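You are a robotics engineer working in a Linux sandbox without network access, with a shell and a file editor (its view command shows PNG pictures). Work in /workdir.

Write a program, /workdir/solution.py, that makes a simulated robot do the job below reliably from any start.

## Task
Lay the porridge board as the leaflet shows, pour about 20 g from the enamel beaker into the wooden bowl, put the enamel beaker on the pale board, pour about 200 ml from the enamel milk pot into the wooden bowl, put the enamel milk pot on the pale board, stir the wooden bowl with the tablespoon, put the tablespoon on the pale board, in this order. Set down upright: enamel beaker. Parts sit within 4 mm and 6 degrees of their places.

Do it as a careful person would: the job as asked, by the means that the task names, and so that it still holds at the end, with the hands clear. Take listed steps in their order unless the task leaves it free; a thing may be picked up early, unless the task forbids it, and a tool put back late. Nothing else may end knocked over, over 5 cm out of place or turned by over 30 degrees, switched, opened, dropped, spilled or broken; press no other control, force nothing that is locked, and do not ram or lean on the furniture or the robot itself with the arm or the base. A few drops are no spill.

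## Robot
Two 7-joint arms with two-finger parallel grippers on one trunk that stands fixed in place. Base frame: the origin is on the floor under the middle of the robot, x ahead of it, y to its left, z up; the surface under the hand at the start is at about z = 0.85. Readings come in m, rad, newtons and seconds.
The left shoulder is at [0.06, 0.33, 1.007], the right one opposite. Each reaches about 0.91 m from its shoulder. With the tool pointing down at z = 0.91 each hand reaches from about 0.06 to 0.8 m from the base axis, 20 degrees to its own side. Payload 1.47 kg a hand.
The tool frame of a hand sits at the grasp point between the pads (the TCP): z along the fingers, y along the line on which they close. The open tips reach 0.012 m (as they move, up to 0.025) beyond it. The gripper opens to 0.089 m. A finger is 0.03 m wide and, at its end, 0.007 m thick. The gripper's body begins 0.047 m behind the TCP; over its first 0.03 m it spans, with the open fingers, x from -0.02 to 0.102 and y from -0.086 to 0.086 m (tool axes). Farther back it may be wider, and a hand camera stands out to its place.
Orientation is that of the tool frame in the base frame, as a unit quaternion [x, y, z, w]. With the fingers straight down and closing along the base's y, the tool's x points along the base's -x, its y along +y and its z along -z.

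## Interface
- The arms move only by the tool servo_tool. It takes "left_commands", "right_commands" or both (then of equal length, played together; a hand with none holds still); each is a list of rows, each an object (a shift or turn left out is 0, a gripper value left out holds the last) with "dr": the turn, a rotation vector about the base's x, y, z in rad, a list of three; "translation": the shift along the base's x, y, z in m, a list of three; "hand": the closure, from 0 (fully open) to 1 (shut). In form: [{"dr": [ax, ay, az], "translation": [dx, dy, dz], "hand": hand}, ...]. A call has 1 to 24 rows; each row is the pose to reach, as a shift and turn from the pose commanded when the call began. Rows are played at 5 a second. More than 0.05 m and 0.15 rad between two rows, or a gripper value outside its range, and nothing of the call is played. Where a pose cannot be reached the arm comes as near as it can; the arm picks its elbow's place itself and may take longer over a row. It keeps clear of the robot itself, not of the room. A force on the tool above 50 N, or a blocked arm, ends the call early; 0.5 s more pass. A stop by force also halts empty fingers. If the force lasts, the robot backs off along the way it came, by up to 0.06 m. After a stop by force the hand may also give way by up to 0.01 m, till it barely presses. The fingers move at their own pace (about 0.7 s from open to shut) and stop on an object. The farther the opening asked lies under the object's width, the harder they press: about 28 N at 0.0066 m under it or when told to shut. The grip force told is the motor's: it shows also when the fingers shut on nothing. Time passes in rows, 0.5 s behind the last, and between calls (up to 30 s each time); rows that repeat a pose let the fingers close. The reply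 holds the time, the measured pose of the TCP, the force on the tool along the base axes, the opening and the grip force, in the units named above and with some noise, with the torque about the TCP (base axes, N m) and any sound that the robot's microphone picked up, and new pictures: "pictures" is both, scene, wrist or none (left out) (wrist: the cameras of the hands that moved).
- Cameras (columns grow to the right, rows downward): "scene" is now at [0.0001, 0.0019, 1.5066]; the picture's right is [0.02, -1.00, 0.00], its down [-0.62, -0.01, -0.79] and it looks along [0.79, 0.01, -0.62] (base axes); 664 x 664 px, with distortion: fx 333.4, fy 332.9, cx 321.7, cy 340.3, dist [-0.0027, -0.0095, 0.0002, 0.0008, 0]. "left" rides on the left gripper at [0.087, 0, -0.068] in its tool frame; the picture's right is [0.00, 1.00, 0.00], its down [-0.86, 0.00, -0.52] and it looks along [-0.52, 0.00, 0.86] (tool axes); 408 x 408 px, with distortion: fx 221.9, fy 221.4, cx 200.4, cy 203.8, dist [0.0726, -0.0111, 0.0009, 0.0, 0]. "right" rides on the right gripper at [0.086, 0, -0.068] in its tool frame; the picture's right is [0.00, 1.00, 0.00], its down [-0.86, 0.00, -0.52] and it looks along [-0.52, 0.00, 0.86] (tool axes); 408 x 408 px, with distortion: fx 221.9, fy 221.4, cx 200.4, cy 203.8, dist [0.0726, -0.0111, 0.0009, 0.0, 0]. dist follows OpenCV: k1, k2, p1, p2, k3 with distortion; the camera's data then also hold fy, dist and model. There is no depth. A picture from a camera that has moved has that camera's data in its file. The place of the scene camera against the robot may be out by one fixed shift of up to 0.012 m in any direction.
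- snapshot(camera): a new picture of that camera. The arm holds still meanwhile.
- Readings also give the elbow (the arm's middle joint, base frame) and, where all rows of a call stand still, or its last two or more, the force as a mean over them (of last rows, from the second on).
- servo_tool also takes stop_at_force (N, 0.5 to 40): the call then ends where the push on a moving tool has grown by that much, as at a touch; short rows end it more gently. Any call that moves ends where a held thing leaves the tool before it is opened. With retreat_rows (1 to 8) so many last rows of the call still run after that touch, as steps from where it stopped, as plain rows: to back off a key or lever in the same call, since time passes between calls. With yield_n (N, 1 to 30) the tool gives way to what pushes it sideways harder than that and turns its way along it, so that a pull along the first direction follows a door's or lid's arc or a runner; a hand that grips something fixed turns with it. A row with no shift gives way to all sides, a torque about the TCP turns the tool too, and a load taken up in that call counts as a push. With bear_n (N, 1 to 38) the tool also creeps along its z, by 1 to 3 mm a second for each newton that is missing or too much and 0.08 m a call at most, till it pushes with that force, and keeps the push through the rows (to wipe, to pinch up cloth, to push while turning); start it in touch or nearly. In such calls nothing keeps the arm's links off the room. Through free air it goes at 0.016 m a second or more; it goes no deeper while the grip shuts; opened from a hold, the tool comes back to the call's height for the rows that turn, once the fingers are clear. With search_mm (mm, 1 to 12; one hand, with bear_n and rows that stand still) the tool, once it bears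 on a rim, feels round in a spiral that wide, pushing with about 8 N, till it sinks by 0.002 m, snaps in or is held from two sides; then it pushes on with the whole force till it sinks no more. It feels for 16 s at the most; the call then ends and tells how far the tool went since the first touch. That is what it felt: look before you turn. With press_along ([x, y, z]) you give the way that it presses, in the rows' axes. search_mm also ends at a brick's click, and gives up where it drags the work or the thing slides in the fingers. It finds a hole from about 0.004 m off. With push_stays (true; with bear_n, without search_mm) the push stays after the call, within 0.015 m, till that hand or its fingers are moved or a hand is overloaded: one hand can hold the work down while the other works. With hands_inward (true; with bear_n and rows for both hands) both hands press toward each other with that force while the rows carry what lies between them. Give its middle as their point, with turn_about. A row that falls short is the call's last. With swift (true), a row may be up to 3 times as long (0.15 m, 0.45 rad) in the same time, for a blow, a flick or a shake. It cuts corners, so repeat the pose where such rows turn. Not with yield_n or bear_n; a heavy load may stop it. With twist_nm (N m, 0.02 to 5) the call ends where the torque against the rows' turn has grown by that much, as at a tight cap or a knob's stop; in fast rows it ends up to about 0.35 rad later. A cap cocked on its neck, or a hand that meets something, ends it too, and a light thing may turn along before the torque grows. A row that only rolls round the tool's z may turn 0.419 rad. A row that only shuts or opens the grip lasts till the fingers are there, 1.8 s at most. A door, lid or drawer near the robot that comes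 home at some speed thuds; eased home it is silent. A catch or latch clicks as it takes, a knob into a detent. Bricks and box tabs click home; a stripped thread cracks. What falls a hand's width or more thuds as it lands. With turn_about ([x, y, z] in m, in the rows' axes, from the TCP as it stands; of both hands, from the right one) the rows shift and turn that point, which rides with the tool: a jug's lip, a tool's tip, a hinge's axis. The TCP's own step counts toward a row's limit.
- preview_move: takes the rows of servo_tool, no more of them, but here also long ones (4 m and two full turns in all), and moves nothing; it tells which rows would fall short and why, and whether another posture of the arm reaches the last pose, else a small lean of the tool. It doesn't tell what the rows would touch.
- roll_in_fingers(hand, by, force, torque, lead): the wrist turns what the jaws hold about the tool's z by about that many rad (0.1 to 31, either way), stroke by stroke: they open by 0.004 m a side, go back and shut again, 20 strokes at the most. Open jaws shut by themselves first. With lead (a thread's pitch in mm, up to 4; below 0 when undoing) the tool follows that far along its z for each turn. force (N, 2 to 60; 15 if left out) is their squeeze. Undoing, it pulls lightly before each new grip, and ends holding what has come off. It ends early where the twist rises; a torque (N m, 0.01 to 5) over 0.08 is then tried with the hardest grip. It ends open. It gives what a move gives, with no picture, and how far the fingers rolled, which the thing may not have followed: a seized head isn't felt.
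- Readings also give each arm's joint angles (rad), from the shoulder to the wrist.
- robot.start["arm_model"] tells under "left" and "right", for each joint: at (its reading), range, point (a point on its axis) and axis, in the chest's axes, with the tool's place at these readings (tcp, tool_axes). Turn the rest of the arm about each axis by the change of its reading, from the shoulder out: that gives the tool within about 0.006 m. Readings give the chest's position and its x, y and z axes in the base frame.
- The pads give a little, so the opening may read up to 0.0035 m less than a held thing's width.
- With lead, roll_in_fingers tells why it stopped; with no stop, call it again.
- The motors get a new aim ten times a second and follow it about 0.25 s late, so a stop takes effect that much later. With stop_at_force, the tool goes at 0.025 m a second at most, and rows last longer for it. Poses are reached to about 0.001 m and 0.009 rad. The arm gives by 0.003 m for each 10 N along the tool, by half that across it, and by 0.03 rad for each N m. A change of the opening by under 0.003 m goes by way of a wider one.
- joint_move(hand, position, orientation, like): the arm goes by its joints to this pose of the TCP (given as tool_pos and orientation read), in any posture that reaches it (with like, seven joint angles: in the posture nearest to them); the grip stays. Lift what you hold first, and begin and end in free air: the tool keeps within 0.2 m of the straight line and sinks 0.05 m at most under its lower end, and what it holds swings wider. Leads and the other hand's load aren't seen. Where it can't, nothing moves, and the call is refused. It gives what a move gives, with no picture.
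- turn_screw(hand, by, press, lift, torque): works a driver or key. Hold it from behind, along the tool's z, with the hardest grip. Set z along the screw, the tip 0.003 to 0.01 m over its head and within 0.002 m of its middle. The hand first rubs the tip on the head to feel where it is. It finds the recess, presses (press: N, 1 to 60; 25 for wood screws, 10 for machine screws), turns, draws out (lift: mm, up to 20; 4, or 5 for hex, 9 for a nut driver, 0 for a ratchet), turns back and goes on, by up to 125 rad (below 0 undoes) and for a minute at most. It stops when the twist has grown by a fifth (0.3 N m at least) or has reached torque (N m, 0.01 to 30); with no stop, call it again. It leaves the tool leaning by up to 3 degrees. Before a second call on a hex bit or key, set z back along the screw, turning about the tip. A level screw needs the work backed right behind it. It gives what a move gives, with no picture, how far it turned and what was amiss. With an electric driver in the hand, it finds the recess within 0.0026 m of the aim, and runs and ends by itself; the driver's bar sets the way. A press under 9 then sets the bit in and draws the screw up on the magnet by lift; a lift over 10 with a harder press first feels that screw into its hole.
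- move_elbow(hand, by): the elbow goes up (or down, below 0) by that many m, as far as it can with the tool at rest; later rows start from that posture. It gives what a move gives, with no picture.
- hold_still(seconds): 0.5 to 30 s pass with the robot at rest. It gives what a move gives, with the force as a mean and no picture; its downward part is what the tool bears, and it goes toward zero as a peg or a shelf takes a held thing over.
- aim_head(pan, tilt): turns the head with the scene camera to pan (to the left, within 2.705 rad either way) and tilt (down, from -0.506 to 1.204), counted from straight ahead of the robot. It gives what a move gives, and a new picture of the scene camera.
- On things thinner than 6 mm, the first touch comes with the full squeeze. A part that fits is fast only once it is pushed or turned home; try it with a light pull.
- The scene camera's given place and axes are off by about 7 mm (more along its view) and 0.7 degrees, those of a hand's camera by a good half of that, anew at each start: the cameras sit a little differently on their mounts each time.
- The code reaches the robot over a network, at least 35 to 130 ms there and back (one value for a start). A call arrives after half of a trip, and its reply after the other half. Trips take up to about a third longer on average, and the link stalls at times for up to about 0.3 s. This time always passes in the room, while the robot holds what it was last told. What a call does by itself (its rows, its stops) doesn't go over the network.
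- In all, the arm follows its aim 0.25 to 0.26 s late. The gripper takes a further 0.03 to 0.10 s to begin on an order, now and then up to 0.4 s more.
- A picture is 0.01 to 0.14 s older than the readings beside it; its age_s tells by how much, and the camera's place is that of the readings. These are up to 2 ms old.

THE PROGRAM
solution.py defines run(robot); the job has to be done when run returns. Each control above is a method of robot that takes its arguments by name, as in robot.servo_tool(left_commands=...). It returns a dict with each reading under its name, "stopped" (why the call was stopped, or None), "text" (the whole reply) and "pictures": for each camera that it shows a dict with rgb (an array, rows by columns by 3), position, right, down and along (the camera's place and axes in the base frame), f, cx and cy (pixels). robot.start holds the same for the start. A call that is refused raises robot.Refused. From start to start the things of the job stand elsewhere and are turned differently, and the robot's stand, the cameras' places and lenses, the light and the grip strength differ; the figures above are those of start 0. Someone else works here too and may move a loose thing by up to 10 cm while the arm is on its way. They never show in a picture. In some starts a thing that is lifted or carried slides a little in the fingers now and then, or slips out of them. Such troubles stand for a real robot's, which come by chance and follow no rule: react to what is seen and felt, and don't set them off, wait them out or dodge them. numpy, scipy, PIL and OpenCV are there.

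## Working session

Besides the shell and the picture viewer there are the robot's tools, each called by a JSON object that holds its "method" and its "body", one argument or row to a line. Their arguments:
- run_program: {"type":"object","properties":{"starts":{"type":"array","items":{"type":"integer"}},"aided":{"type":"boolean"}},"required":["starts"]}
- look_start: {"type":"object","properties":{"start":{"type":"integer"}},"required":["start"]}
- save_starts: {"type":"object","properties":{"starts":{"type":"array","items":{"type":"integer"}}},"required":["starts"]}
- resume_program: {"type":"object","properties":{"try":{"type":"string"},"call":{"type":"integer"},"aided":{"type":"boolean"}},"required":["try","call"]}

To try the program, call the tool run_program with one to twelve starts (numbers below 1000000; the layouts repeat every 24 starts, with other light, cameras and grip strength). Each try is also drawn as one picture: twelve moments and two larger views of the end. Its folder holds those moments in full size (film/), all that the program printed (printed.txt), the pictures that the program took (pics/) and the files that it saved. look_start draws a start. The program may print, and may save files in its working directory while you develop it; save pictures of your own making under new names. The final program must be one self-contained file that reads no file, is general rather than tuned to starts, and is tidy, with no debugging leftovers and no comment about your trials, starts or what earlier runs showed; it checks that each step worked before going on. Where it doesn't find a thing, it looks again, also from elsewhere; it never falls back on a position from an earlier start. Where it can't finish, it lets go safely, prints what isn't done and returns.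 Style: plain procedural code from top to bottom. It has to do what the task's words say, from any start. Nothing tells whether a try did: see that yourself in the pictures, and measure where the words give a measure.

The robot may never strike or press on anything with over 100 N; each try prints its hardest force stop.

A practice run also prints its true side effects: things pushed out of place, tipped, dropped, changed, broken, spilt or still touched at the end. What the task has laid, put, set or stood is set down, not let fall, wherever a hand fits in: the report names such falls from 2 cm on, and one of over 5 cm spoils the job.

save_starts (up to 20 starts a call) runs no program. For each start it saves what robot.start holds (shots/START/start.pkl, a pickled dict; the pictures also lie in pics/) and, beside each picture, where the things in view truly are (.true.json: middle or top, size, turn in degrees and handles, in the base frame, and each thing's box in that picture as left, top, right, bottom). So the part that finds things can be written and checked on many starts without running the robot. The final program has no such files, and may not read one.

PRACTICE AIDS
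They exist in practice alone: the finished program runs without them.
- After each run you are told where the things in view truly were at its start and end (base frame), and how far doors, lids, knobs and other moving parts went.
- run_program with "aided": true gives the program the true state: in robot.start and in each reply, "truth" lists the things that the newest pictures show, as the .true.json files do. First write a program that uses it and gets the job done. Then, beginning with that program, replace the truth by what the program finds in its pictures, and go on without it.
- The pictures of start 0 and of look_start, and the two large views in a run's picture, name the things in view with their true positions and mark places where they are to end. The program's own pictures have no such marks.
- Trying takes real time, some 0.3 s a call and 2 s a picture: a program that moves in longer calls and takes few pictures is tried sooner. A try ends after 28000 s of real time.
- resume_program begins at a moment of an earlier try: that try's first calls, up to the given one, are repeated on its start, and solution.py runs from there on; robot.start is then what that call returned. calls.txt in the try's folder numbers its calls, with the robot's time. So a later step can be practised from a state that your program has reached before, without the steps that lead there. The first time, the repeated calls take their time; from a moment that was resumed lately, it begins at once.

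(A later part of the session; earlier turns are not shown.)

```bash
cd /workdir; cat dev/p1_head.py dev/p2_motion.py dev/p3_plan.py
```

```text
"""Lay the porridge board, pour from the beaker and the milk pot, stir, and clear the tools away."""
import cv2
import numpy as np
from scipy.spatial.transform import Rotation

TABLE = 0.85
UP = np.array([0.0, 0.0, 1.0])
HANDS = ("left", "right")
SIDE = {"left": 1.0, "right": -1.0}
OPEN = 0.089
CAMERA = (0.087, 0.0, -0.068)
GRAM = 0.00981
# Joint angles with the elbow up and the hand high beside the work, out of the head camera's view.
RESTING = np.array([-0.45, -0.9, 0.0, 2.2, 0.0, 1.5, -0.45])

BOARD, PALE = "porridge board", "pale board"
BOWL, BEAKER, POT, SPOON = "wooden bowl", "enamel beaker", "enamel milk pot", "tablespoon"
RASPBERRY, HAZELNUT = "raspberry jar", "hazelnut jar"
JARS = (RASPBERRY, HAZELNUT)
NAMES = (BOARD, PALE, BOWL, POT, RASPBERRY, HAZELNUT, BEAKER, SPOON)

# Length, width, thickness and corner radius of the two boards.
SLAB = {BOARD: (0.28, 0.19, 0.016, 0.019), PALE: (0.32, 0.15, 0.011, 0.01)}
# The leaflet's parts in their order, each with the middle of its recess in the board's frame.
RECESS = {BOWL: (-0.04, 0.0, 0.007), RASPBERRY: (0.092, 0.042, 0.007), HAZELNUT: (0.092, -0.042, 0.007)}
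# Outer wall of each round thing as (radius, height), from the foot to the top.
JAR_WALL = ((0.022, 0.0), (0.024, 0.003), (0.024, 0.034), (0.0225, 0.052))
WALL = {
    BOWL: ((0.038, 0.0), (0.051, 0.01), (0.063, 0.025), (0.0717, 0.04), (0.076, 0.055), (0.0757, 0.063)),
    BEAKER: ((0.0228, 0.0), (0.027, 0.08), (0.0283, 0.0845)),
    POT: ((0.046, 0.0), (0.051, 0.006), (0.052, 0.094), (0.055, 0.0985)),
    RASPBERRY: JAR_WALL,
    HAZELNUT: JAR_WALL,
}

WORKTOP = ((0.22, -0.55), (0.84, 0.55))
# Likeness in the pictures from which a thing may be there (more for a lying jar), and from which it surely is.
LIKE_ENOUGH, LIKE_LYING = 0.55, 0.63
SURE = {name: 0.65 if name == SPOON else 0.72 for name in NAMES}
# Likeness in the head's picture under which a thing may have left its place.
LIKE_STILL = {name: 0.4 if name in (BEAKER, SPOON) else 0.8 if name == BOARD else 0.6 for name in NAMES}

state = {}
things = {}


class Trouble(Exception):
    """A step cannot be finished."""


class Slipped(Trouble):
    """A held thing is lost or cannot go on; it may be taken afresh."""


# ---------------------------------------------------------------- geometry


def shift(x, y=None, z=None):
    """Pose of a pure shift, from a vector or from three numbers."""
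    pose = np.eye(4)
    pose[:3, 3] = x if y is None else (x, y, z)
    return pose


def turn(x, y=None, z=None):
    """Pose of a pure turn, from a rotation vector or from its three parts."""
    pose = np.eye(4)
    pose[:3, :3] = cv2.Rodrigues(np.array(x if y is None else (x, y, z), float))[0]
    return pose


def turn_between(a, b):
    """Rotation vectors, in the base frame, that take poses a to poses b."""
    matrix = b[..., :3, :3] @ np.swapaxes(a[..., :3, :3], -1, -2)
    return Rotation.from_matrix(matrix.reshape(-1, 3, 3)).as_rotvec().reshape(matrix.shape[:-1])


def moved(pose, points):
    return np.asarray(points) @ np.swapaxes(pose[..., :3, :3], -1, -2) + pose[..., None, :3, 3]


def standing(x, y, z, yaw=0.0):
    return shift(x, y, z) @ turn(0, 0, yaw)


def yaw_of(pose):
    return np.arctan2(pose[1, 0], pose[0, 0])


def tilt_of(pose):
    return np.arccos(np.clip(pose[2, 2], -1, 1))


def apart(a, b):
    return np.linalg.norm(a[:2, 3] - b[:2, 3])


def misfit(a, b):
    """Distance between poses, a radian counting for 0.1 m."""
    return np.linalg.norm((a - b)[..., :3, 3], axis=-1) + 0.1 * np.linalg.norm(turn_between(a, b), axis=-1)


def pointing(yaw, lean=0.0):
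    """Tool turned down, its camera toward yaw and its fingers leaning that way."""
    return turn(0, 0, yaw) @ turn(0, -lean, 0) @ turn(np.pi, 0, 0)


def degrees(*values):
    return np.radians(np.hstack(values))


def ring(radius, z, count=48):
    angle = np.arange(count) * 2 * np.pi / count
    return np.c_[radius * np.cos(angle), radius * np.sin(angle), np.full(count, z)]


def between(ways, step, swing):
    """Poses along each way (ways: n x waypoints x 4 x 4), without its first, and the leg of each."""
    poses, legs = [], []
    for leg in range(ways.shape[1] - 1):
        a, b = ways[:, leg], ways[:, leg + 1]
        line, twist = b[:, :3, 3] - a[:, :3, 3], turn_between(a, b)
        length = max(np.linalg.norm(line, axis=1).max() / step, np.linalg.norm(twist, axis=1).max() / swing)
        count = max(1, int(np.ceil(length)))
        for part in np.arange(1, count + 1) / count:
            pose = a.copy()
            pose[:, :3, :3] = Rotation.from_rotvec(twist * part).as_matrix() @ a[:, :3, :3]
            pose[:, :3, 3] += line * part
            poses.append(pose)
            legs.append(leg)
    return np.stack(poses, 1), np.array(legs)


# ---------------------------------------------------------------- readings and moves


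def call(control, **arguments):
    state["reading"] = getattr(state["robot"], control)(**arguments)
    return state["reading"]


def read(hand, what):
    return np.array(state["reading"][f"{hand}_{what}"])


def other(hand):
    return HANDS[hand == "left"]


def tool(hand):
    pose = shift(read(hand, "tool_pos"))
    pose[:3, :3] = Rotation.from_quat(read(hand, "orientation")).as_matrix()
    return pose


def closure(width):
    return float(np.clip(1 - width / OPEN, 0, 1))


def rows_through(hand, poses):
    begin = tool(hand)
    return [{"translation": (pose - begin)[:3, 3].tolist(), "dr": turn_between(begin, pose).tolist()} for pose in poses]


def can_follow(hand, poses):
    """Whether the robot itself expects to get through the poses."""
    rows = rows_through(hand, poses[::-1 - len(poses) // 24][::-1])
    reply = state["robot"].preview_move(**{f"{hand}_commands": rows})
    debug("   preview", reply["text"][:200]) if f"{hand} hand would fall short" in reply else None
    return f"{hand} hand would fall short" not in reply


def move(hand, way, step=0.04, swing=0.13, width=None, **options):
    """Lead the tool through the poses of way; tell whether it came to the last one."""
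    poses = between(np.array([[tool(hand), *way]]), step, swing)[0][0]
    for first in range(0, len(poses), 24):
        part = poses[first:first + 24]
        rows = rows_through(hand, part)
        if width is not None:
            rows[0]["hand"] = closure(width)
        reply = call("servo_tool", **{f"{hand}_commands": rows}, **options)
        if reply["stopped"] or misfit(tool(hand), part[-1]) > 0.009:
            debug("move ended", hand, reply["stopped"], misfit(tool(hand), part[-1]), read(hand, "joint angles"), "" if reply["stopped"] else [l for l in reply["text"].split("\n") if "short" in l or "near" in l])
            return False
    return True


def set_fingers(hand, width):
    call("servo_tool", **{f"{hand}_commands": [{"hand": closure(width)}] * 2})
    return float(read(hand, "width"))


def weigh(hand, seconds):
    """Grams that hang on the tool, as a mean over so many seconds."""
    count = int(np.ceil(seconds / 30))
    forces = [call("hold_still", seconds=seconds / count)[f"{hand}_mean force"][2] for _ in range(count)]
    return -float(np.mean(forces)) / GRAM


# ---------------------------------------------------------------- arm model


def chain(hand, joints):
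    """Tool poses, and a point on and the direction of each joint's axis, for n x 7 joint angles."""
    model = state["arms"][hand]
    link = np.tile(state["chest"], (len(joints), 1, 1))
    points, axes = [], []
    for index in range(7):
        point, axis = np.array(model["point"][index]), np.array(model["axis"][index])
        axis /= np.linalg.norm(axis)
        points.append(link[:, :3, :3] @ point + link[:, :3, 3])
        axes.append(link[:, :3, :3] @ axis)
        cross = np.cross(np.eye(3), axis)
        angle = (joints[:, index] - model["at"][index])[:, None, None]
        joint = np.tile(np.eye(4), (len(joints), 1, 1))
        joint[:, :3, :3] += np.sin(angle) * cross + (1 - np.cos(angle)) * (cross @ cross)
        joint[:, :3, 3] = point - joint[:, :3, :3] @ point
        link = link @ joint
    end = shift(model["tcp"])
    end[:3, :3] = np.transpose(model["tool_axes"])
    return link @ end, np.stack(points, 1), np.stack(axes, 1)


def follow(hand, joints, poses):
    """Joint angles, misses and joint places as the arm follows n x k poses with the least joint motion."""
    low, high = np.transpose(state["arms"][hand]["range"])
    joints = np.tile(joints, (len(poses), 1))
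    trail, misses, places = [], [], []
    for goal in np.swapaxes(poses, 0, 1):
        for attempt in range(4):
            pose, points, axes = chain(hand, joints)
            twist = 0.5 * np.cross(pose[:, :3, :3], goal[:, :3, :3], axis=1).sum(2)
            error = np.c_[goal[:, :3, 3] - pose[:, :3, 3], 0.3 * twist]
            if attempt < 3:
                lever = np.concatenate([np.cross(axes, pose[:, None, :3, 3] - points), 0.3 * axes], 2)
                normal = np.swapaxes(lever, 1, 2) @ lever + 1e-4 * np.eye(6)
                change = (lever @ np.linalg.solve(normal, error[..., None]))[..., 0]
                joints = np.clip(joints + np.clip(change, -0.3, 0.3), low, high)
        trail.append(joints)
        misses.append(np.linalg.norm(error, axis=1))
        places.append(points)
    return np.stack(trail, 1), np.stack(misses, 1), np.stack(places, 1)


# ---------------------------------------------------------------- room to move


def block(pose, low, high):
    """A box between two corners in the frame of pose, as its inverse middle pose and half sizes."""
    low, high = np.array(low), np.array(high)
    return np.linalg.inv(pose @ shift((low + high) / 2)), (high - low) / 2


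def note_surroundings():
    """Keep clear of the tray, the stores, the leaflet, the hot plate and the trivet round the pale board."""
    origin = shift(*things[PALE][:2, 3], TABLE)
    state["surroundings"] = [
        block(origin, (-0.24, 0.18, 0), (0.3, 0.6, 0.065)),
        block(origin, (0.17, -0.2, 0), (0.6, 0.8, 0.6)),
        block(origin @ shift(0.03, 0, 0) @ turn(0, 0.25, 0), (0, -0.61, 0), (0.3, -0.17, 0.3)),
        block(origin, (0.09, -1.1, 0), (0.5, -0.6, 0.1)),
        block(origin, (-0.23, -1.1, 0), (-0.01, -0.67, 0.022)),
    ]


def beyond(excess):
    """Distance from a box, given by how much each coordinate exceeds its half size."""
    return np.linalg.norm(np.maximum(excess, 0), axis=-1) + np.minimum(excess.max(-1), 0)


def gap_to_block(points, inverse, half):
    return beyond(np.abs(points @ inverse[:3, :3].T + inverse[:3, 3]) - half)


def gap_to_thing(points, name):
    pose = things[name]
    if name in SLAB:
        length, width, height, _ = SLAB[name]
        return gap_to_block(points, *block(pose, (-length / 2, -width / 2, 0), (length / 2, width / 2, height)))
    if name == SPOON:
        return gap_to_block(points, *block(pose, (-0.1, -0.018, 0), (0.1, 0.018, 0.018)))
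    local = (points - pose[:3, 3]) @ pose[:3, :3]
    section = np.stack([np.hypot(local[..., 0], local[..., 1]), local[..., 2]], -1)
    wall = np.array(WALL[name])
    if name == BOWL:
        gaps = []
        for a, b in zip(np.r_[[[0, 0]], wall[:-1]], wall):
            along = np.clip((section - a) @ (b - a) / ((b - a) @ (b - a)), 0, 1)
            gaps.append(np.linalg.norm(section - a - along[..., None] * (b - a), axis=-1))
        return np.min(gaps, 0) - 0.002
    radius, height = wall.max(0)
    gap = beyond(np.abs(section - (0, height / 2)) - (radius, height / 2))
    if name == POT:
        gap = np.minimum(gap, gap_to_block(points, *block(pose, (0.05, -0.005, 0.035), (0.095, 0.005, 0.095))))
    return gap


def gap_to_tall(points, without):
    gaps = [np.ones(points.shape[:-1])] + [gap_to_block(points, *box) for box in state["surroundings"]]
    gaps += [gap_to_thing(points, name) for name in things if name != without and name not in SLAB]
    return np.min(gaps, 0)


def gap_to_flat(points):
    return np.min([points[..., 2] - TABLE] + [gap_to_thing(points, name) for name in SLAB if name in things], 0)


def tip_reach(width):
    """How far the finger tips stand beyond the TCP at this opening."""
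    return np.sqrt(0.055 ** 2 - (width / 2 - 0.009) ** 2) - 0.03


def gripper_balls(width):
    """Balls (x, y, z, radius) in the tool frame that cover the fingers, the body and the camera."""
    finger = [(0.0115, 0.0035, 0.0035, 0.0035), (0.01, 0.005, 0.018, 0.005), (0.008, 0.008, 0.034, 0.008),
              (0.003, 0.016, 0.048, 0.014), (0.003, 0.026, 0.061, 0.017)]
    balls = [(front * x, side * (width / 2 + y), tip_reach(width) - back, radius)
             for x, y, back, radius in finger for side in (-1, 1) for front in (-1, 1)]
    for side in (-1, 1):
        balls += [(0, side * 0.045, -0.08, 0.024), (0, side * 0.018, -0.068, 0.022), (0, side * 0.02, -0.115, 0.044)]
    balls += [(0, 0, -0.16, 0.048), (0, 0, -0.21, 0.05), (0, 0, -0.26, 0.055)]
    return np.array(balls + [(0.085, 0, -0.066, 0.026), (0.066, 0, -0.105, 0.018)])


def skin(name):
    """Points on a thing's surface, in its own frame."""
    if name == SPOON:
        return np.array([(x, y, 0.008) for x, y in ((-0.1, 0), (-0.05, 0), (0, 0), (0.065, 0.02), (0.065, -0.02), (0.1, 0))])
    radii, heights = np.transpose(WALL[name])
    levels = np.linspace(0, heights[-1], 3)
    points = [ring(np.interp(z, heights, radii), z, 8 if name in JARS else 14) for z in levels]
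    if name == POT:
        points.append([(0.075, 0, 0.04), (0.095, 0, 0.065), (0.075, 0, 0.092)])
    return np.concatenate(points)


def clearance(poses, width, name, grips, held):
    """Room round the gripper and its load (grips: its pose in the tool, at the poses marked held) at each pose."""
    balls = gripper_balls(width)
    points = moved(poses, balls[:, :3])
    room = (gap_to_tall(points, name) - balls[:, 3]).min(2)
    floor = (gap_to_flat(points) - balls[:, 3] * np.where(balls[:, 3] > 0.02, 1.15, 1)).min((1, 2))
    if held.any():
        load = moved(poses[:, held] @ grips[:, None], skin(name))
        room[:, held] = np.minimum(room[:, held], gap_to_tall(load, name).min(2) + 0.004)
    return np.where(floor[:, None] < -0.0005, -1.0, room)


def crowding(room):
    """Cost of the tight spots along each way."""
    lack = np.maximum(0.025 - room, 0)
    return 70 * lack.max(1) + 150 * lack.mean(1)


def stretch(hand, poses):
    """Least distance from the shoulder to the wrist that each pose calls for."""
    model = state["arms"][hand]
    shoulder = moved(state["chest"], [model["point"][0]])[0]
    local = ((shoulder - poses[..., :3, 3])[..., None, :] @ poses[..., :3, :3])[..., 0, :]
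    return np.hypot(np.hypot(local[..., 0], local[..., 1]) - 0.076, local[..., 2] + 0.247)


def choose(hand, ways, costs, width, name=None, grips=None, held=(), travel=(), least=0.004):
    """Index and cost of the best of the ways that the arm can follow with room to spare, or None.

    held lists the waypoints that are approached with the thing in the fingers, travel those that are
    approached with more room to spare.
    """
    joints = read(hand, "joint angles")
    ways, costs = np.asarray(ways), np.array(costs, float)
    grips = np.broadcast_to(np.eye(4) if grips is None else grips, (len(ways), 4, 4))
    reach = stretch(hand, ways).max(1)
    costs += 30 * np.maximum(reach - 0.6, 0)
    order = np.argsort(costs)
    order = order[reach[order] < 0.641]
    low, high = np.transpose(state["arms"][hand]["range"])
    begin = chain(hand, joints[None])[0]
    mast_and_other_arm = (((-0.1, 0.0), 0.04), ((0.06, -0.33 * SIDE[hand]), 0.1))
    for first in range(0, min(len(order), 4000), 800):
        group = order[first:first + 800]
        room = clearance(ways[group], width, name, grips[group], np.isin(np.arange(ways.shape[1]), held))
        ranked = np.argsort(costs[group] + crowding(room))
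        group = group[ranked[room[ranked].min(1) > least]]
        for batch in np.array_split(group, 1 + len(group) // 100)[:3]:
            if not len(batch):
                continue
            poses, legs = between(np.concatenate([np.tile(begin, (len(batch), 1, 1, 1)), ways[batch]], 1), 0.03, 0.15)
            trail, misses, places = follow(hand, joints, poses)
            room = clearance(poses, width, name, grips[batch], np.isin(legs, held)) - 0.012 * np.isin(legs, travel)
            forearm = np.stack([places[:, :, 3] * part + places[:, :, 5] * (1 - part) for part in (0, 0.33, 0.67, 1)], 2)
            arm_room = np.minimum(gap_to_tall(forearm, None), forearm[..., 2] - TABLE).min((1, 2)) - 0.065
            own_room = np.min([np.linalg.norm(forearm[..., :2] - axis, axis=-1) - radius
                               for axis, radius in mast_and_other_arm], (0, 2, 3))
            margin = np.minimum(trail - low, high - trail).min((1, 2))
            motion = np.linalg.norm(np.diff(trail, axis=1), axis=2)
            total = (costs[batch] + crowding(room) + 3 * np.maximum(0.4 - margin, 0)
                     + 0.1 * motion.sum(1) + 3 * np.maximum(motion.max(1, initial=0) - 0.3, 0)
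                     + 8 * np.maximum(0.12 - arm_room, 0) + 25 * np.maximum(0.14 - own_room, 0))
            good = (misses.max(1) < 0.0015) & (room.min(1) > least) & (arm_room > 0.02) & (margin > 0.07)
            for best in np.flatnonzero(good)[np.argsort(total[good])][::1 + good.sum() // 8]:
                if can_follow(hand, poses[best]):
                    debug("chose", hand, name, "cost %.2f room %.3f arm %.3f margin %.2f jerk %.2f reach %.3f own %.2f of %d" % (total[best], room[best].min(), arm_room[best], margin[best], motion[best].max(initial=0), reach[batch[best]], own_room[best], good.sum()))
                    return batch[best], total[best]
    debug("no way", hand, name, len(ways), len(order))
    return None


def rest(hand):
    """Raise the hand, draw it back, and put the arm into its resting posture."""
    if np.abs(read(hand, "joint angles") - RESTING).max() < 0.15:
        return
    goal, pose = chain(hand, RESTING[None])[0][0], tool(hand)
    if pose[0, 3] > 0.45 or pose[2, 3] < 1.08:
        ways, costs = [], []
        level = pointing(bearing(hand, pose[:3, 3]), 0.5)
        for rise in (0.1, 0.03):
            for x, aside, part in np.reshape(np.meshgrid((0.42, 0.5), (0.0, 0.3, 0.7), (0.0, 0.4, 1.0)), (3, -1)).T:
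                back = turn(part * turn_between(pose, level)) @ pose
                back[:3, 3] = (min(pose[0, 3], x), (1 - aside) * pose[1, 3] + aside * goal[1, 3], max(pose[2, 3], 1.1))
                ways.append([shift(np.clip(1.05 - pose[2, 3], 0, rise) * UP) @ pose, back])
                costs.append(5 * x + 0.5 * part - 3 * rise)
        best = choose(hand, ways, costs, float(read(hand, "width")), least=-0.005)
        move(hand, ways[best[0]] if best else [shift(max(1.1 - pose[2, 3], 0) * UP) @ pose])
    try:
        call("joint_move", hand=hand, position=goal[:3, 3].tolist(),
             orientation=Rotation.from_matrix(goal[:3, :3]).as_quat().tolist(), like=RESTING.tolist())
    except state["robot"].Refused as refusal:
        debug("refused", refusal)
        move(hand, [goal])
```

```bash
cd /workdir; cat dev/p7_handle.py
```

```text
# ---------------------------------------------------------------- taking and setting down

# Opening on the way in and out, and the narrowest and widest opening of a proper hold.
FINGERS = {
    BOWL: (0.035, 0.003, 0.012), POT: (0.035, 0.003, 0.014), BEAKER: (0.085, 0.046, 0.058),
    RASPBERRY: (0.066, 0.041, 0.053), HAZELNUT: (0.066, 0.041, 0.053), SPOON: (0.04, 0.005, 0.019),
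}
# How far the full pot sags in the fingers.
SAG = np.radians(5.5)
# Heights at which a thing's lowest point clears the boards, the bowl and the pot.
LEVELS = (0.888, 0.938, 0.975)


def grasps(name):
    """Tool poses in the thing's frame at which it can be held, each with a cost."""
    found = []
    if name == SPOON:
        for yaw, lean, cost in ((0, 30, 0), (0, 15, 0.3), (0, 42, 0.3), (0, 0, 0.8), (180, 0, 1), (180, 20, 1.5)):
            lean = np.radians(lean)
            tip = shift(-0.045, 0, 0.002 + 0.015 * np.sin(lean)) @ pointing(np.radians(yaw), lean)
            found.append((tip @ shift(0, 0, -tip_reach(0.013)), cost))
        return found
    for yaw in degrees(range(0, 360, 15)):
        if name in JARS:
            leans = (52, 64, 76) if tilt_of(things[name]) > 0.7 else (0, 20, 38, 52)
            found += [(shift(0, 0, 0.036) @ pointing(yaw, np.radians(lean)) @ shift(0, 0, -0.008), abs(lean - 20) / 60)
                      for lean in leans]
        if name == BEAKER:
            found += [(shift(0, 0, 0.062) @ pointing(yaw, np.radians(lean)) @ shift(0, 0, -0.006), abs(lean - 68) / 25)
                      for lean in (56, 66, 74)]
        for side in (np.pi / 2, -np.pi / 2):
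            if name == BOWL:
                rim = turn(0, 0, yaw) @ shift(0.0694, 0, 0.049) @ turn(0, np.radians(17.5), 0)
                found += [(rim @ pointing(side, lean) @ shift(0, 0, -0.01), 2 * lean) for lean in degrees(0, 20)]
            if name == POT and abs(np.cos(yaw)) < 0.75:
                rim = turn(0, 0, yaw) @ shift(0.0515, 0, 0.084)
                found += [(rim @ pointing(side, lean) @ shift(0, 0, -0.008), 1.5 * lean + abs(np.cos(yaw)) / 2)
                          for lean in degrees(0, 20)]
    return found


def away(poses):
    """The two tool poses by which the open fingers leave each of the poses, or come to it in reverse."""
    near = poses @ shift(0, 0, -0.035)
    slope = np.hypot(poses[..., 0, 2], poses[..., 1, 2])
    near[..., 2, 3] += 0.05 * np.maximum(slope - 0.5, 0)
    return np.stack([near, shift(0, 0, 0.03) @ near @ shift(0, 0, -0.01)], -3)


def raised(name, poses, level):
    """The thing's poses lifted, if need be, until its lowest point is at the level."""
    poses = np.array(poses)
    poses[..., 2, 3] += np.maximum(level - moved(poses, skin(name))[..., 2].min(-1), 0)
    return poses


def carrying(name, start, goals, levels):
    """Ways (as poses of the thing) from a start up to a level, across, and down to each goal; and their costs."""
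    poses, costs = goals
    ways = [np.stack([np.broadcast_to(raised(name, start, level), poses.shape), raised(name, poses, level), poses], 1)
            for level in levels]
    swing = np.linalg.norm(turn_between(start, poses), axis=1)
    return np.concatenate(ways), np.concatenate([costs + 0.25 * swing + 4 * (level - levels[0]) for level in levels])


def turned(places, costs, step=30):
    """Goals that are each of the places turned all round, with the places' costs."""
    yaws = np.array([turn(0, 0, yaw) for yaw in degrees(range(0, 360, step))])
    return (np.array(places)[:, None] @ yaws).reshape(-1, 4, 4), np.repeat(costs, len(yaws))


def plan_grasp(hand, name, routes):
    """The best grasp after which the arm can follow one of routes(grip): its tool pose and cost, or None."""
    width, heads = FINGERS[name][0], []
    for grasp, cost in grasps(name):
        pose = things[name] @ grasp
        head = np.r_[away(pose)[::-1], [pose, shift(0.02 * UP) @ pose]]
        room = clearance(head[None], width, name, None, np.zeros(4, bool)).min()
        failures = sum(misfit(pose, failed) < 0.045 for failed in state["failed"])
        if room > 0.003 and stretch(hand, head).max() < 0.64:
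            heads.append((head, np.linalg.inv(grasp), cost + 30 * max(0.02 - room, 0) + 2 * failures))
    ways, costs, grips = [], [], []
    for head, grip, cost in heads:
        poses, route_costs = routes(grip)
        ways.append(np.concatenate([np.broadcast_to(head, (len(poses), 4, 4, 4)), poses @ np.linalg.inv(grip)], 1))
        costs.append(cost + route_costs + 0.15 * np.linalg.norm(turn_between(pointing(bearing(hand, head[0, :3, 3])), head[0])))
        grips.append(np.broadcast_to(grip, (len(poses), 4, 4)))
    if not ways:
        return None
    ways, costs, grips = map(np.concatenate, (ways, costs, grips))
    best = choose(hand, ways, costs, width, name, grips, range(3, ways.shape[1]))
    return best and (ways[best[0], 2], best[1])


def holding():
    return state["held"] is not None and FINGERS[state["held"]][1] < read(state["hand"], "width") < FINGERS[state["held"]][2]


def note_looks():
    """Remember the edges in a band round the outline of the thing that has just been gripped."""
    hand, name = state["hand"], state["held"]
    picture, pose = take_picture(hand), tool(hand) @ state["grip"]
    view, mask = lens(picture) @ pose, open_view(picture, name, pose)
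    points, normals, _ = contours(view, name)
    seen = points @ view[:, :3].T + view[:, 3]
    seen = (seen + np.pad(normals, ((0, 0), (0, 1))) * seen[:, 2:] * np.linspace(-6, 6, 7)[:, None, None]).reshape(-1, 3)
    points = np.linalg.solve(view[:, :3], (seen - view[:, 3]).T).T
    points = points[mask.ravel()[gather(mask, pixels(view, points))] > 0]
    state["looks"] = points, grain_at(picture, pixels(view, points[None]))[0]


def held_fit(picture):
    """How the held thing sits in the fingers: as it did, unless the picture clearly shows that it has slid."""
    pose, (points, grain) = tool(state["hand"]), state["looks"]
    pads = shift(0, 0, 0.02 if state["held"] == SPOON else 0.008)
    angles, drops = np.mgrid[-24:25:1.5, 0:0.0201:0.00125].reshape(2, -1)
    grips = np.array([shift(drop * pose[2, :3] * (-1, 0, -1)) @ pads @ turn(0, np.radians(angle), 0) @ np.linalg.inv(pads)
                      for angle, drop in zip(angles, drops)]) @ state["grip"]
    now = grain_at(picture, pixels(lens(picture) @ pose, moved(grips, points)))
    scores = (now * grain).sum((1, 2)) / np.sqrt((now * now).sum((1, 2)) * (grain * grain).sum() + 1e-9)
    scores -= 0.002 * np.abs(angles) + 2 * drops
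    best, still = np.argmax(scores), scores[(np.abs(angles) < 2) & (drops < 0.002)].max()
    debug("hold", state["held"], "best %.1f %.4f %.2f still %.2f" % (angles[best], drops[best], scores[best], still))
    return grips[best] if scores[best] > max(still + (0.15 if state["held"] == POT else 0.07), 0.4) else state["grip"]


def check_hold():
    """Look at the held thing and note how it sits in the fingers; return the picture."""
    hand, name = state["hand"], state["held"]
    if not holding():
        raise Slipped(f"the {name} is not in the fingers")
    picture = take_picture(hand)
    state["grip"] = held_fit(picture)
    things[name] = tool(hand) @ state["grip"]
    debug("   width %.4f" % read(hand, "width"), versus(name))
    return picture


def carry(poses, step=0.03, swing=0.12):
    """Lead the held thing through the poses; where it cannot go on, bring it back the way it came."""
    hand, name = state["hand"], state["held"]
    way = np.array([tool(hand), *(np.asarray(poses) @ np.linalg.inv(state["grip"]))])
    arrived = move(hand, way[1:], step, swing)
    if not arrived and holding():
        way = np.r_[way[:1], between(way[None], step, swing)[0][0]]
        move(hand, way[np.argmin(misfit(way, tool(hand)))::-1])
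    things[name] = tool(hand) @ state["grip"]
    if not arrived:
        raise Slipped(f"the {name} could not be carried all the way")


def release():
    """Open the fingers and take the hand clear."""
    hand, name = state["hand"], state["held"]
    things[name] = tool(hand) @ state["grip"]
    set_fingers(hand, FINGERS[name][0])
    state["held"] = None
    way = away(tool(hand))
    move(hand, [*way, shift(0.03 * UP) @ way[1]], 0.02)


def still_there(name, picture):
    """Whether a picture from close by shows the thing just where it is thought to be."""
    masks = [open_view(picture, name)]
    here = rating(name, things[name], [picture], masks)[0]
    best = polish(name, things[name], [picture], masks, freedom(BOWL))[1]
    debug("   still there?", name, "%.2f %.2f" % (here, best), versus(name))
    return here > 0.5 and best < here + 0.08


def grasp(hand, name, pose, certain):
    """Close the fingers at the pose and lift, unless a last look casts doubt on the thing's place.

    Tell whether the thing is now held.
    """
    place = things[name]
    near, far = away(pose)
    arrived = move(hand, [far], width=FINGERS[name][0])
    if arrived and not (certain or still_there(name, take_picture(hand))):
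        return False
    state.update(hand=hand, held=name, grip=np.linalg.inv(pose) @ place)
    if arrived and move(hand, [near], 0.02) and move(hand, [near]) and move(hand, [pose], 0.006, stop_at_force=5):
        set_fingers(hand, 0)
    if not holding():
        release()
        things[name] = place
        state["failed"].append(pose)
        return False
    debug("grasped", name, read(hand, "width"), (tool(hand) - pose)[:3, 3], versus(name))
    note_looks()
    carry([shift(0.015 * UP) @ place], 0.01)
    if name == POT:
        tangent = np.cross(state["grip"][:3, 2], (0, np.sign(state["grip"][1, 3]), 0))
        state["grip"] = turn(SAG * tangent) @ state["grip"]
    check_hold()
    if name == POT:
        note_looks()
    return True


def fetch(hand, name, routes):
    """Measure a thing's place and grasp it so that one of routes(grip) can follow; tell whether it is held."""
    doubted = None
    for _ in range(3):
        seen_by = locate(name, hand)[0]["camera"]
        plan = seen_by == hand and plan_grasp(hand, name, routes)
        if not plan:
            rest(seen_by)
            plan = plan_grasp(hand, name, routes)
        if not plan:
            return False
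        if grasp(hand, name, plan[0], doubted is not None and apart(doubted, things[name]) < 0.003):
            return True
        doubted = things[name]
    return False


def take(name, routes, hands=HANDS):
    """Take a thing so that one of routes(grip) can follow; if need be, first stand it up or bring it nearer."""
    for _ in range(8):
        for hand in HANDS:
            rest(hand)
        keep_track()
        ways, goals = routes, None
        plans = {hand: plan_grasp(hand, name, routes) for hand in hands if tilt_of(things[name]) < 0.7}
        if not any(plans.values()):
            goals = handy_goals(name, routes, hands)
            ways = lambda grip: carrying(name, things[name], goals, LEVELS[2:])
            plans = {hand: plan_grasp(hand, name, ways) for hand in HANDS}
        if not any(plans.values()):
            locate(name)
        elif fetch(min(HANDS, key=lambda hand: plans[hand][1] if plans.get(hand) else np.inf), name, ways):
            if goals is None and tilt_of(things[name]) < 0.7:
                return
            if not (goals and set_down(lambda: goals)):
                set_aside()
    raise Trouble(f"the {name} could not be taken")


def free_goals(name):
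    """Free places on the table in front, where both hands reach well."""
    places, costs = [], []
    for x in (0.3, 0.36, 0.42):
        for y in np.arange(-0.25, 0.4, 0.07):
            points = np.r_[ring(0.1 if name in (SPOON, BOWL, POT) else 0.05, 0, 16), [(0, 0, 0)]] + (x, y, TABLE + 0.01)
            if gap_to_tall(points, name).min() > 0.02 and gap_to_flat(points).min() > 0.009:
                places.append(shift(x, y, TABLE))
                costs.append(8 * np.hypot(x - 0.38, y - 0.15))
    poses, costs = turned(np.reshape(places, (-1, 4, 4))[np.argsort(costs)[:6]], np.sort(costs)[:6])
    if name == SPOON:
        costs = costs + 2 * (1 - poses[:, :2, 0] @ (0.8, -0.6))
    return poses, costs


def handy_goals(name, routes, hands):
    """Free places in front from which, turned as it would be there, one of the hands could use the thing."""
    poses, costs = free_goals(name)
    place, good = things[name], []
    for index in np.argsort(costs)[:30 if name in (POT, SPOON) else 0]:
        things[name] = poses[index]
        if len(good) < 8 and any(plan_grasp(hand, name, routes) for hand in hands):
            good.append(index)
    things[name] = place
    return (poses[good], costs[good]) if good else (poses, costs)


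def set_aside():
    """Set the held thing down on a free place in front."""
    name = state["held"]
    if not set_down(lambda: free_goals(name)):
        raise Trouble(f"there is no room to set the {name} down")


def set_down(goals):
    """Carry the held thing to one of goals(), set it down there and let go; tell whether one was in reach."""
    hand, name = state["hand"], state["held"]
    keep_track()
    for _ in range(4):
        poses, costs = carrying(name, things[name], goals(), LEVELS)
        ways = poses @ np.linalg.inv(state["grip"])
        ways = np.concatenate([ways, away(ways[:, -1])], 1)
        best = choose(hand, ways, costs, FINGERS[name][0], name, state["grip"], range(3), travel=[1], least=0.002)
        if not best:
            return False
        *way, goal = poses[best[0]]
        grip = state["grip"]
        carry(way)
        picture = check_hold()
        if keep_track() or state["grip"] is not grip:
            continue
        if goal[2, 3] > TABLE and name in RECESS:
            carry([shift(0.02 * UP) @ goal])
            board = things[BOARD]
            things[BOARD] = fit({BOARD: board}, [picture, check_hold()], {BOARD: (0.001, 0.001, 1e-6, 1e-6, 1e-6, 0.005)})[0][BOARD]
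            goal = things[BOARD] @ np.linalg.inv(board) @ goal
        lower(goal)
        release()
        return True
    return False


def lower(goal):
    """Bring the held thing down on the goal until it bears on something."""
    hand, name = state["hand"], state["held"]
    above = shift((0.014 if name in JARS else 0.012) * UP) @ goal
    carry([above], 0.012, 0.06)
    carry([above], 0.012, 0.06)
    move(hand, [shift(-0.035 * UP) @ tool(hand)], 0.0025, stop_at_force=4)
    height = (tool(hand) @ state["grip"])[2, 3] - goal[2, 3]
    debug("lowered", name, "%.4f" % height, (tool(hand) @ state["grip"] - goal)[:2, 3], state["reading"]["stopped"] is not None)
    if name in JARS and height > 0.005 and goal[2, 3] > TABLE:
        call("servo_tool", **{f"{hand}_commands": [{}] * 5}, bear_n=8, search_mm=4, press_along=(-UP).tolist())
        debug("felt", state["reading"]["text"][:400], (tool(hand) @ state["grip"] - goal)[:3, 3])
```

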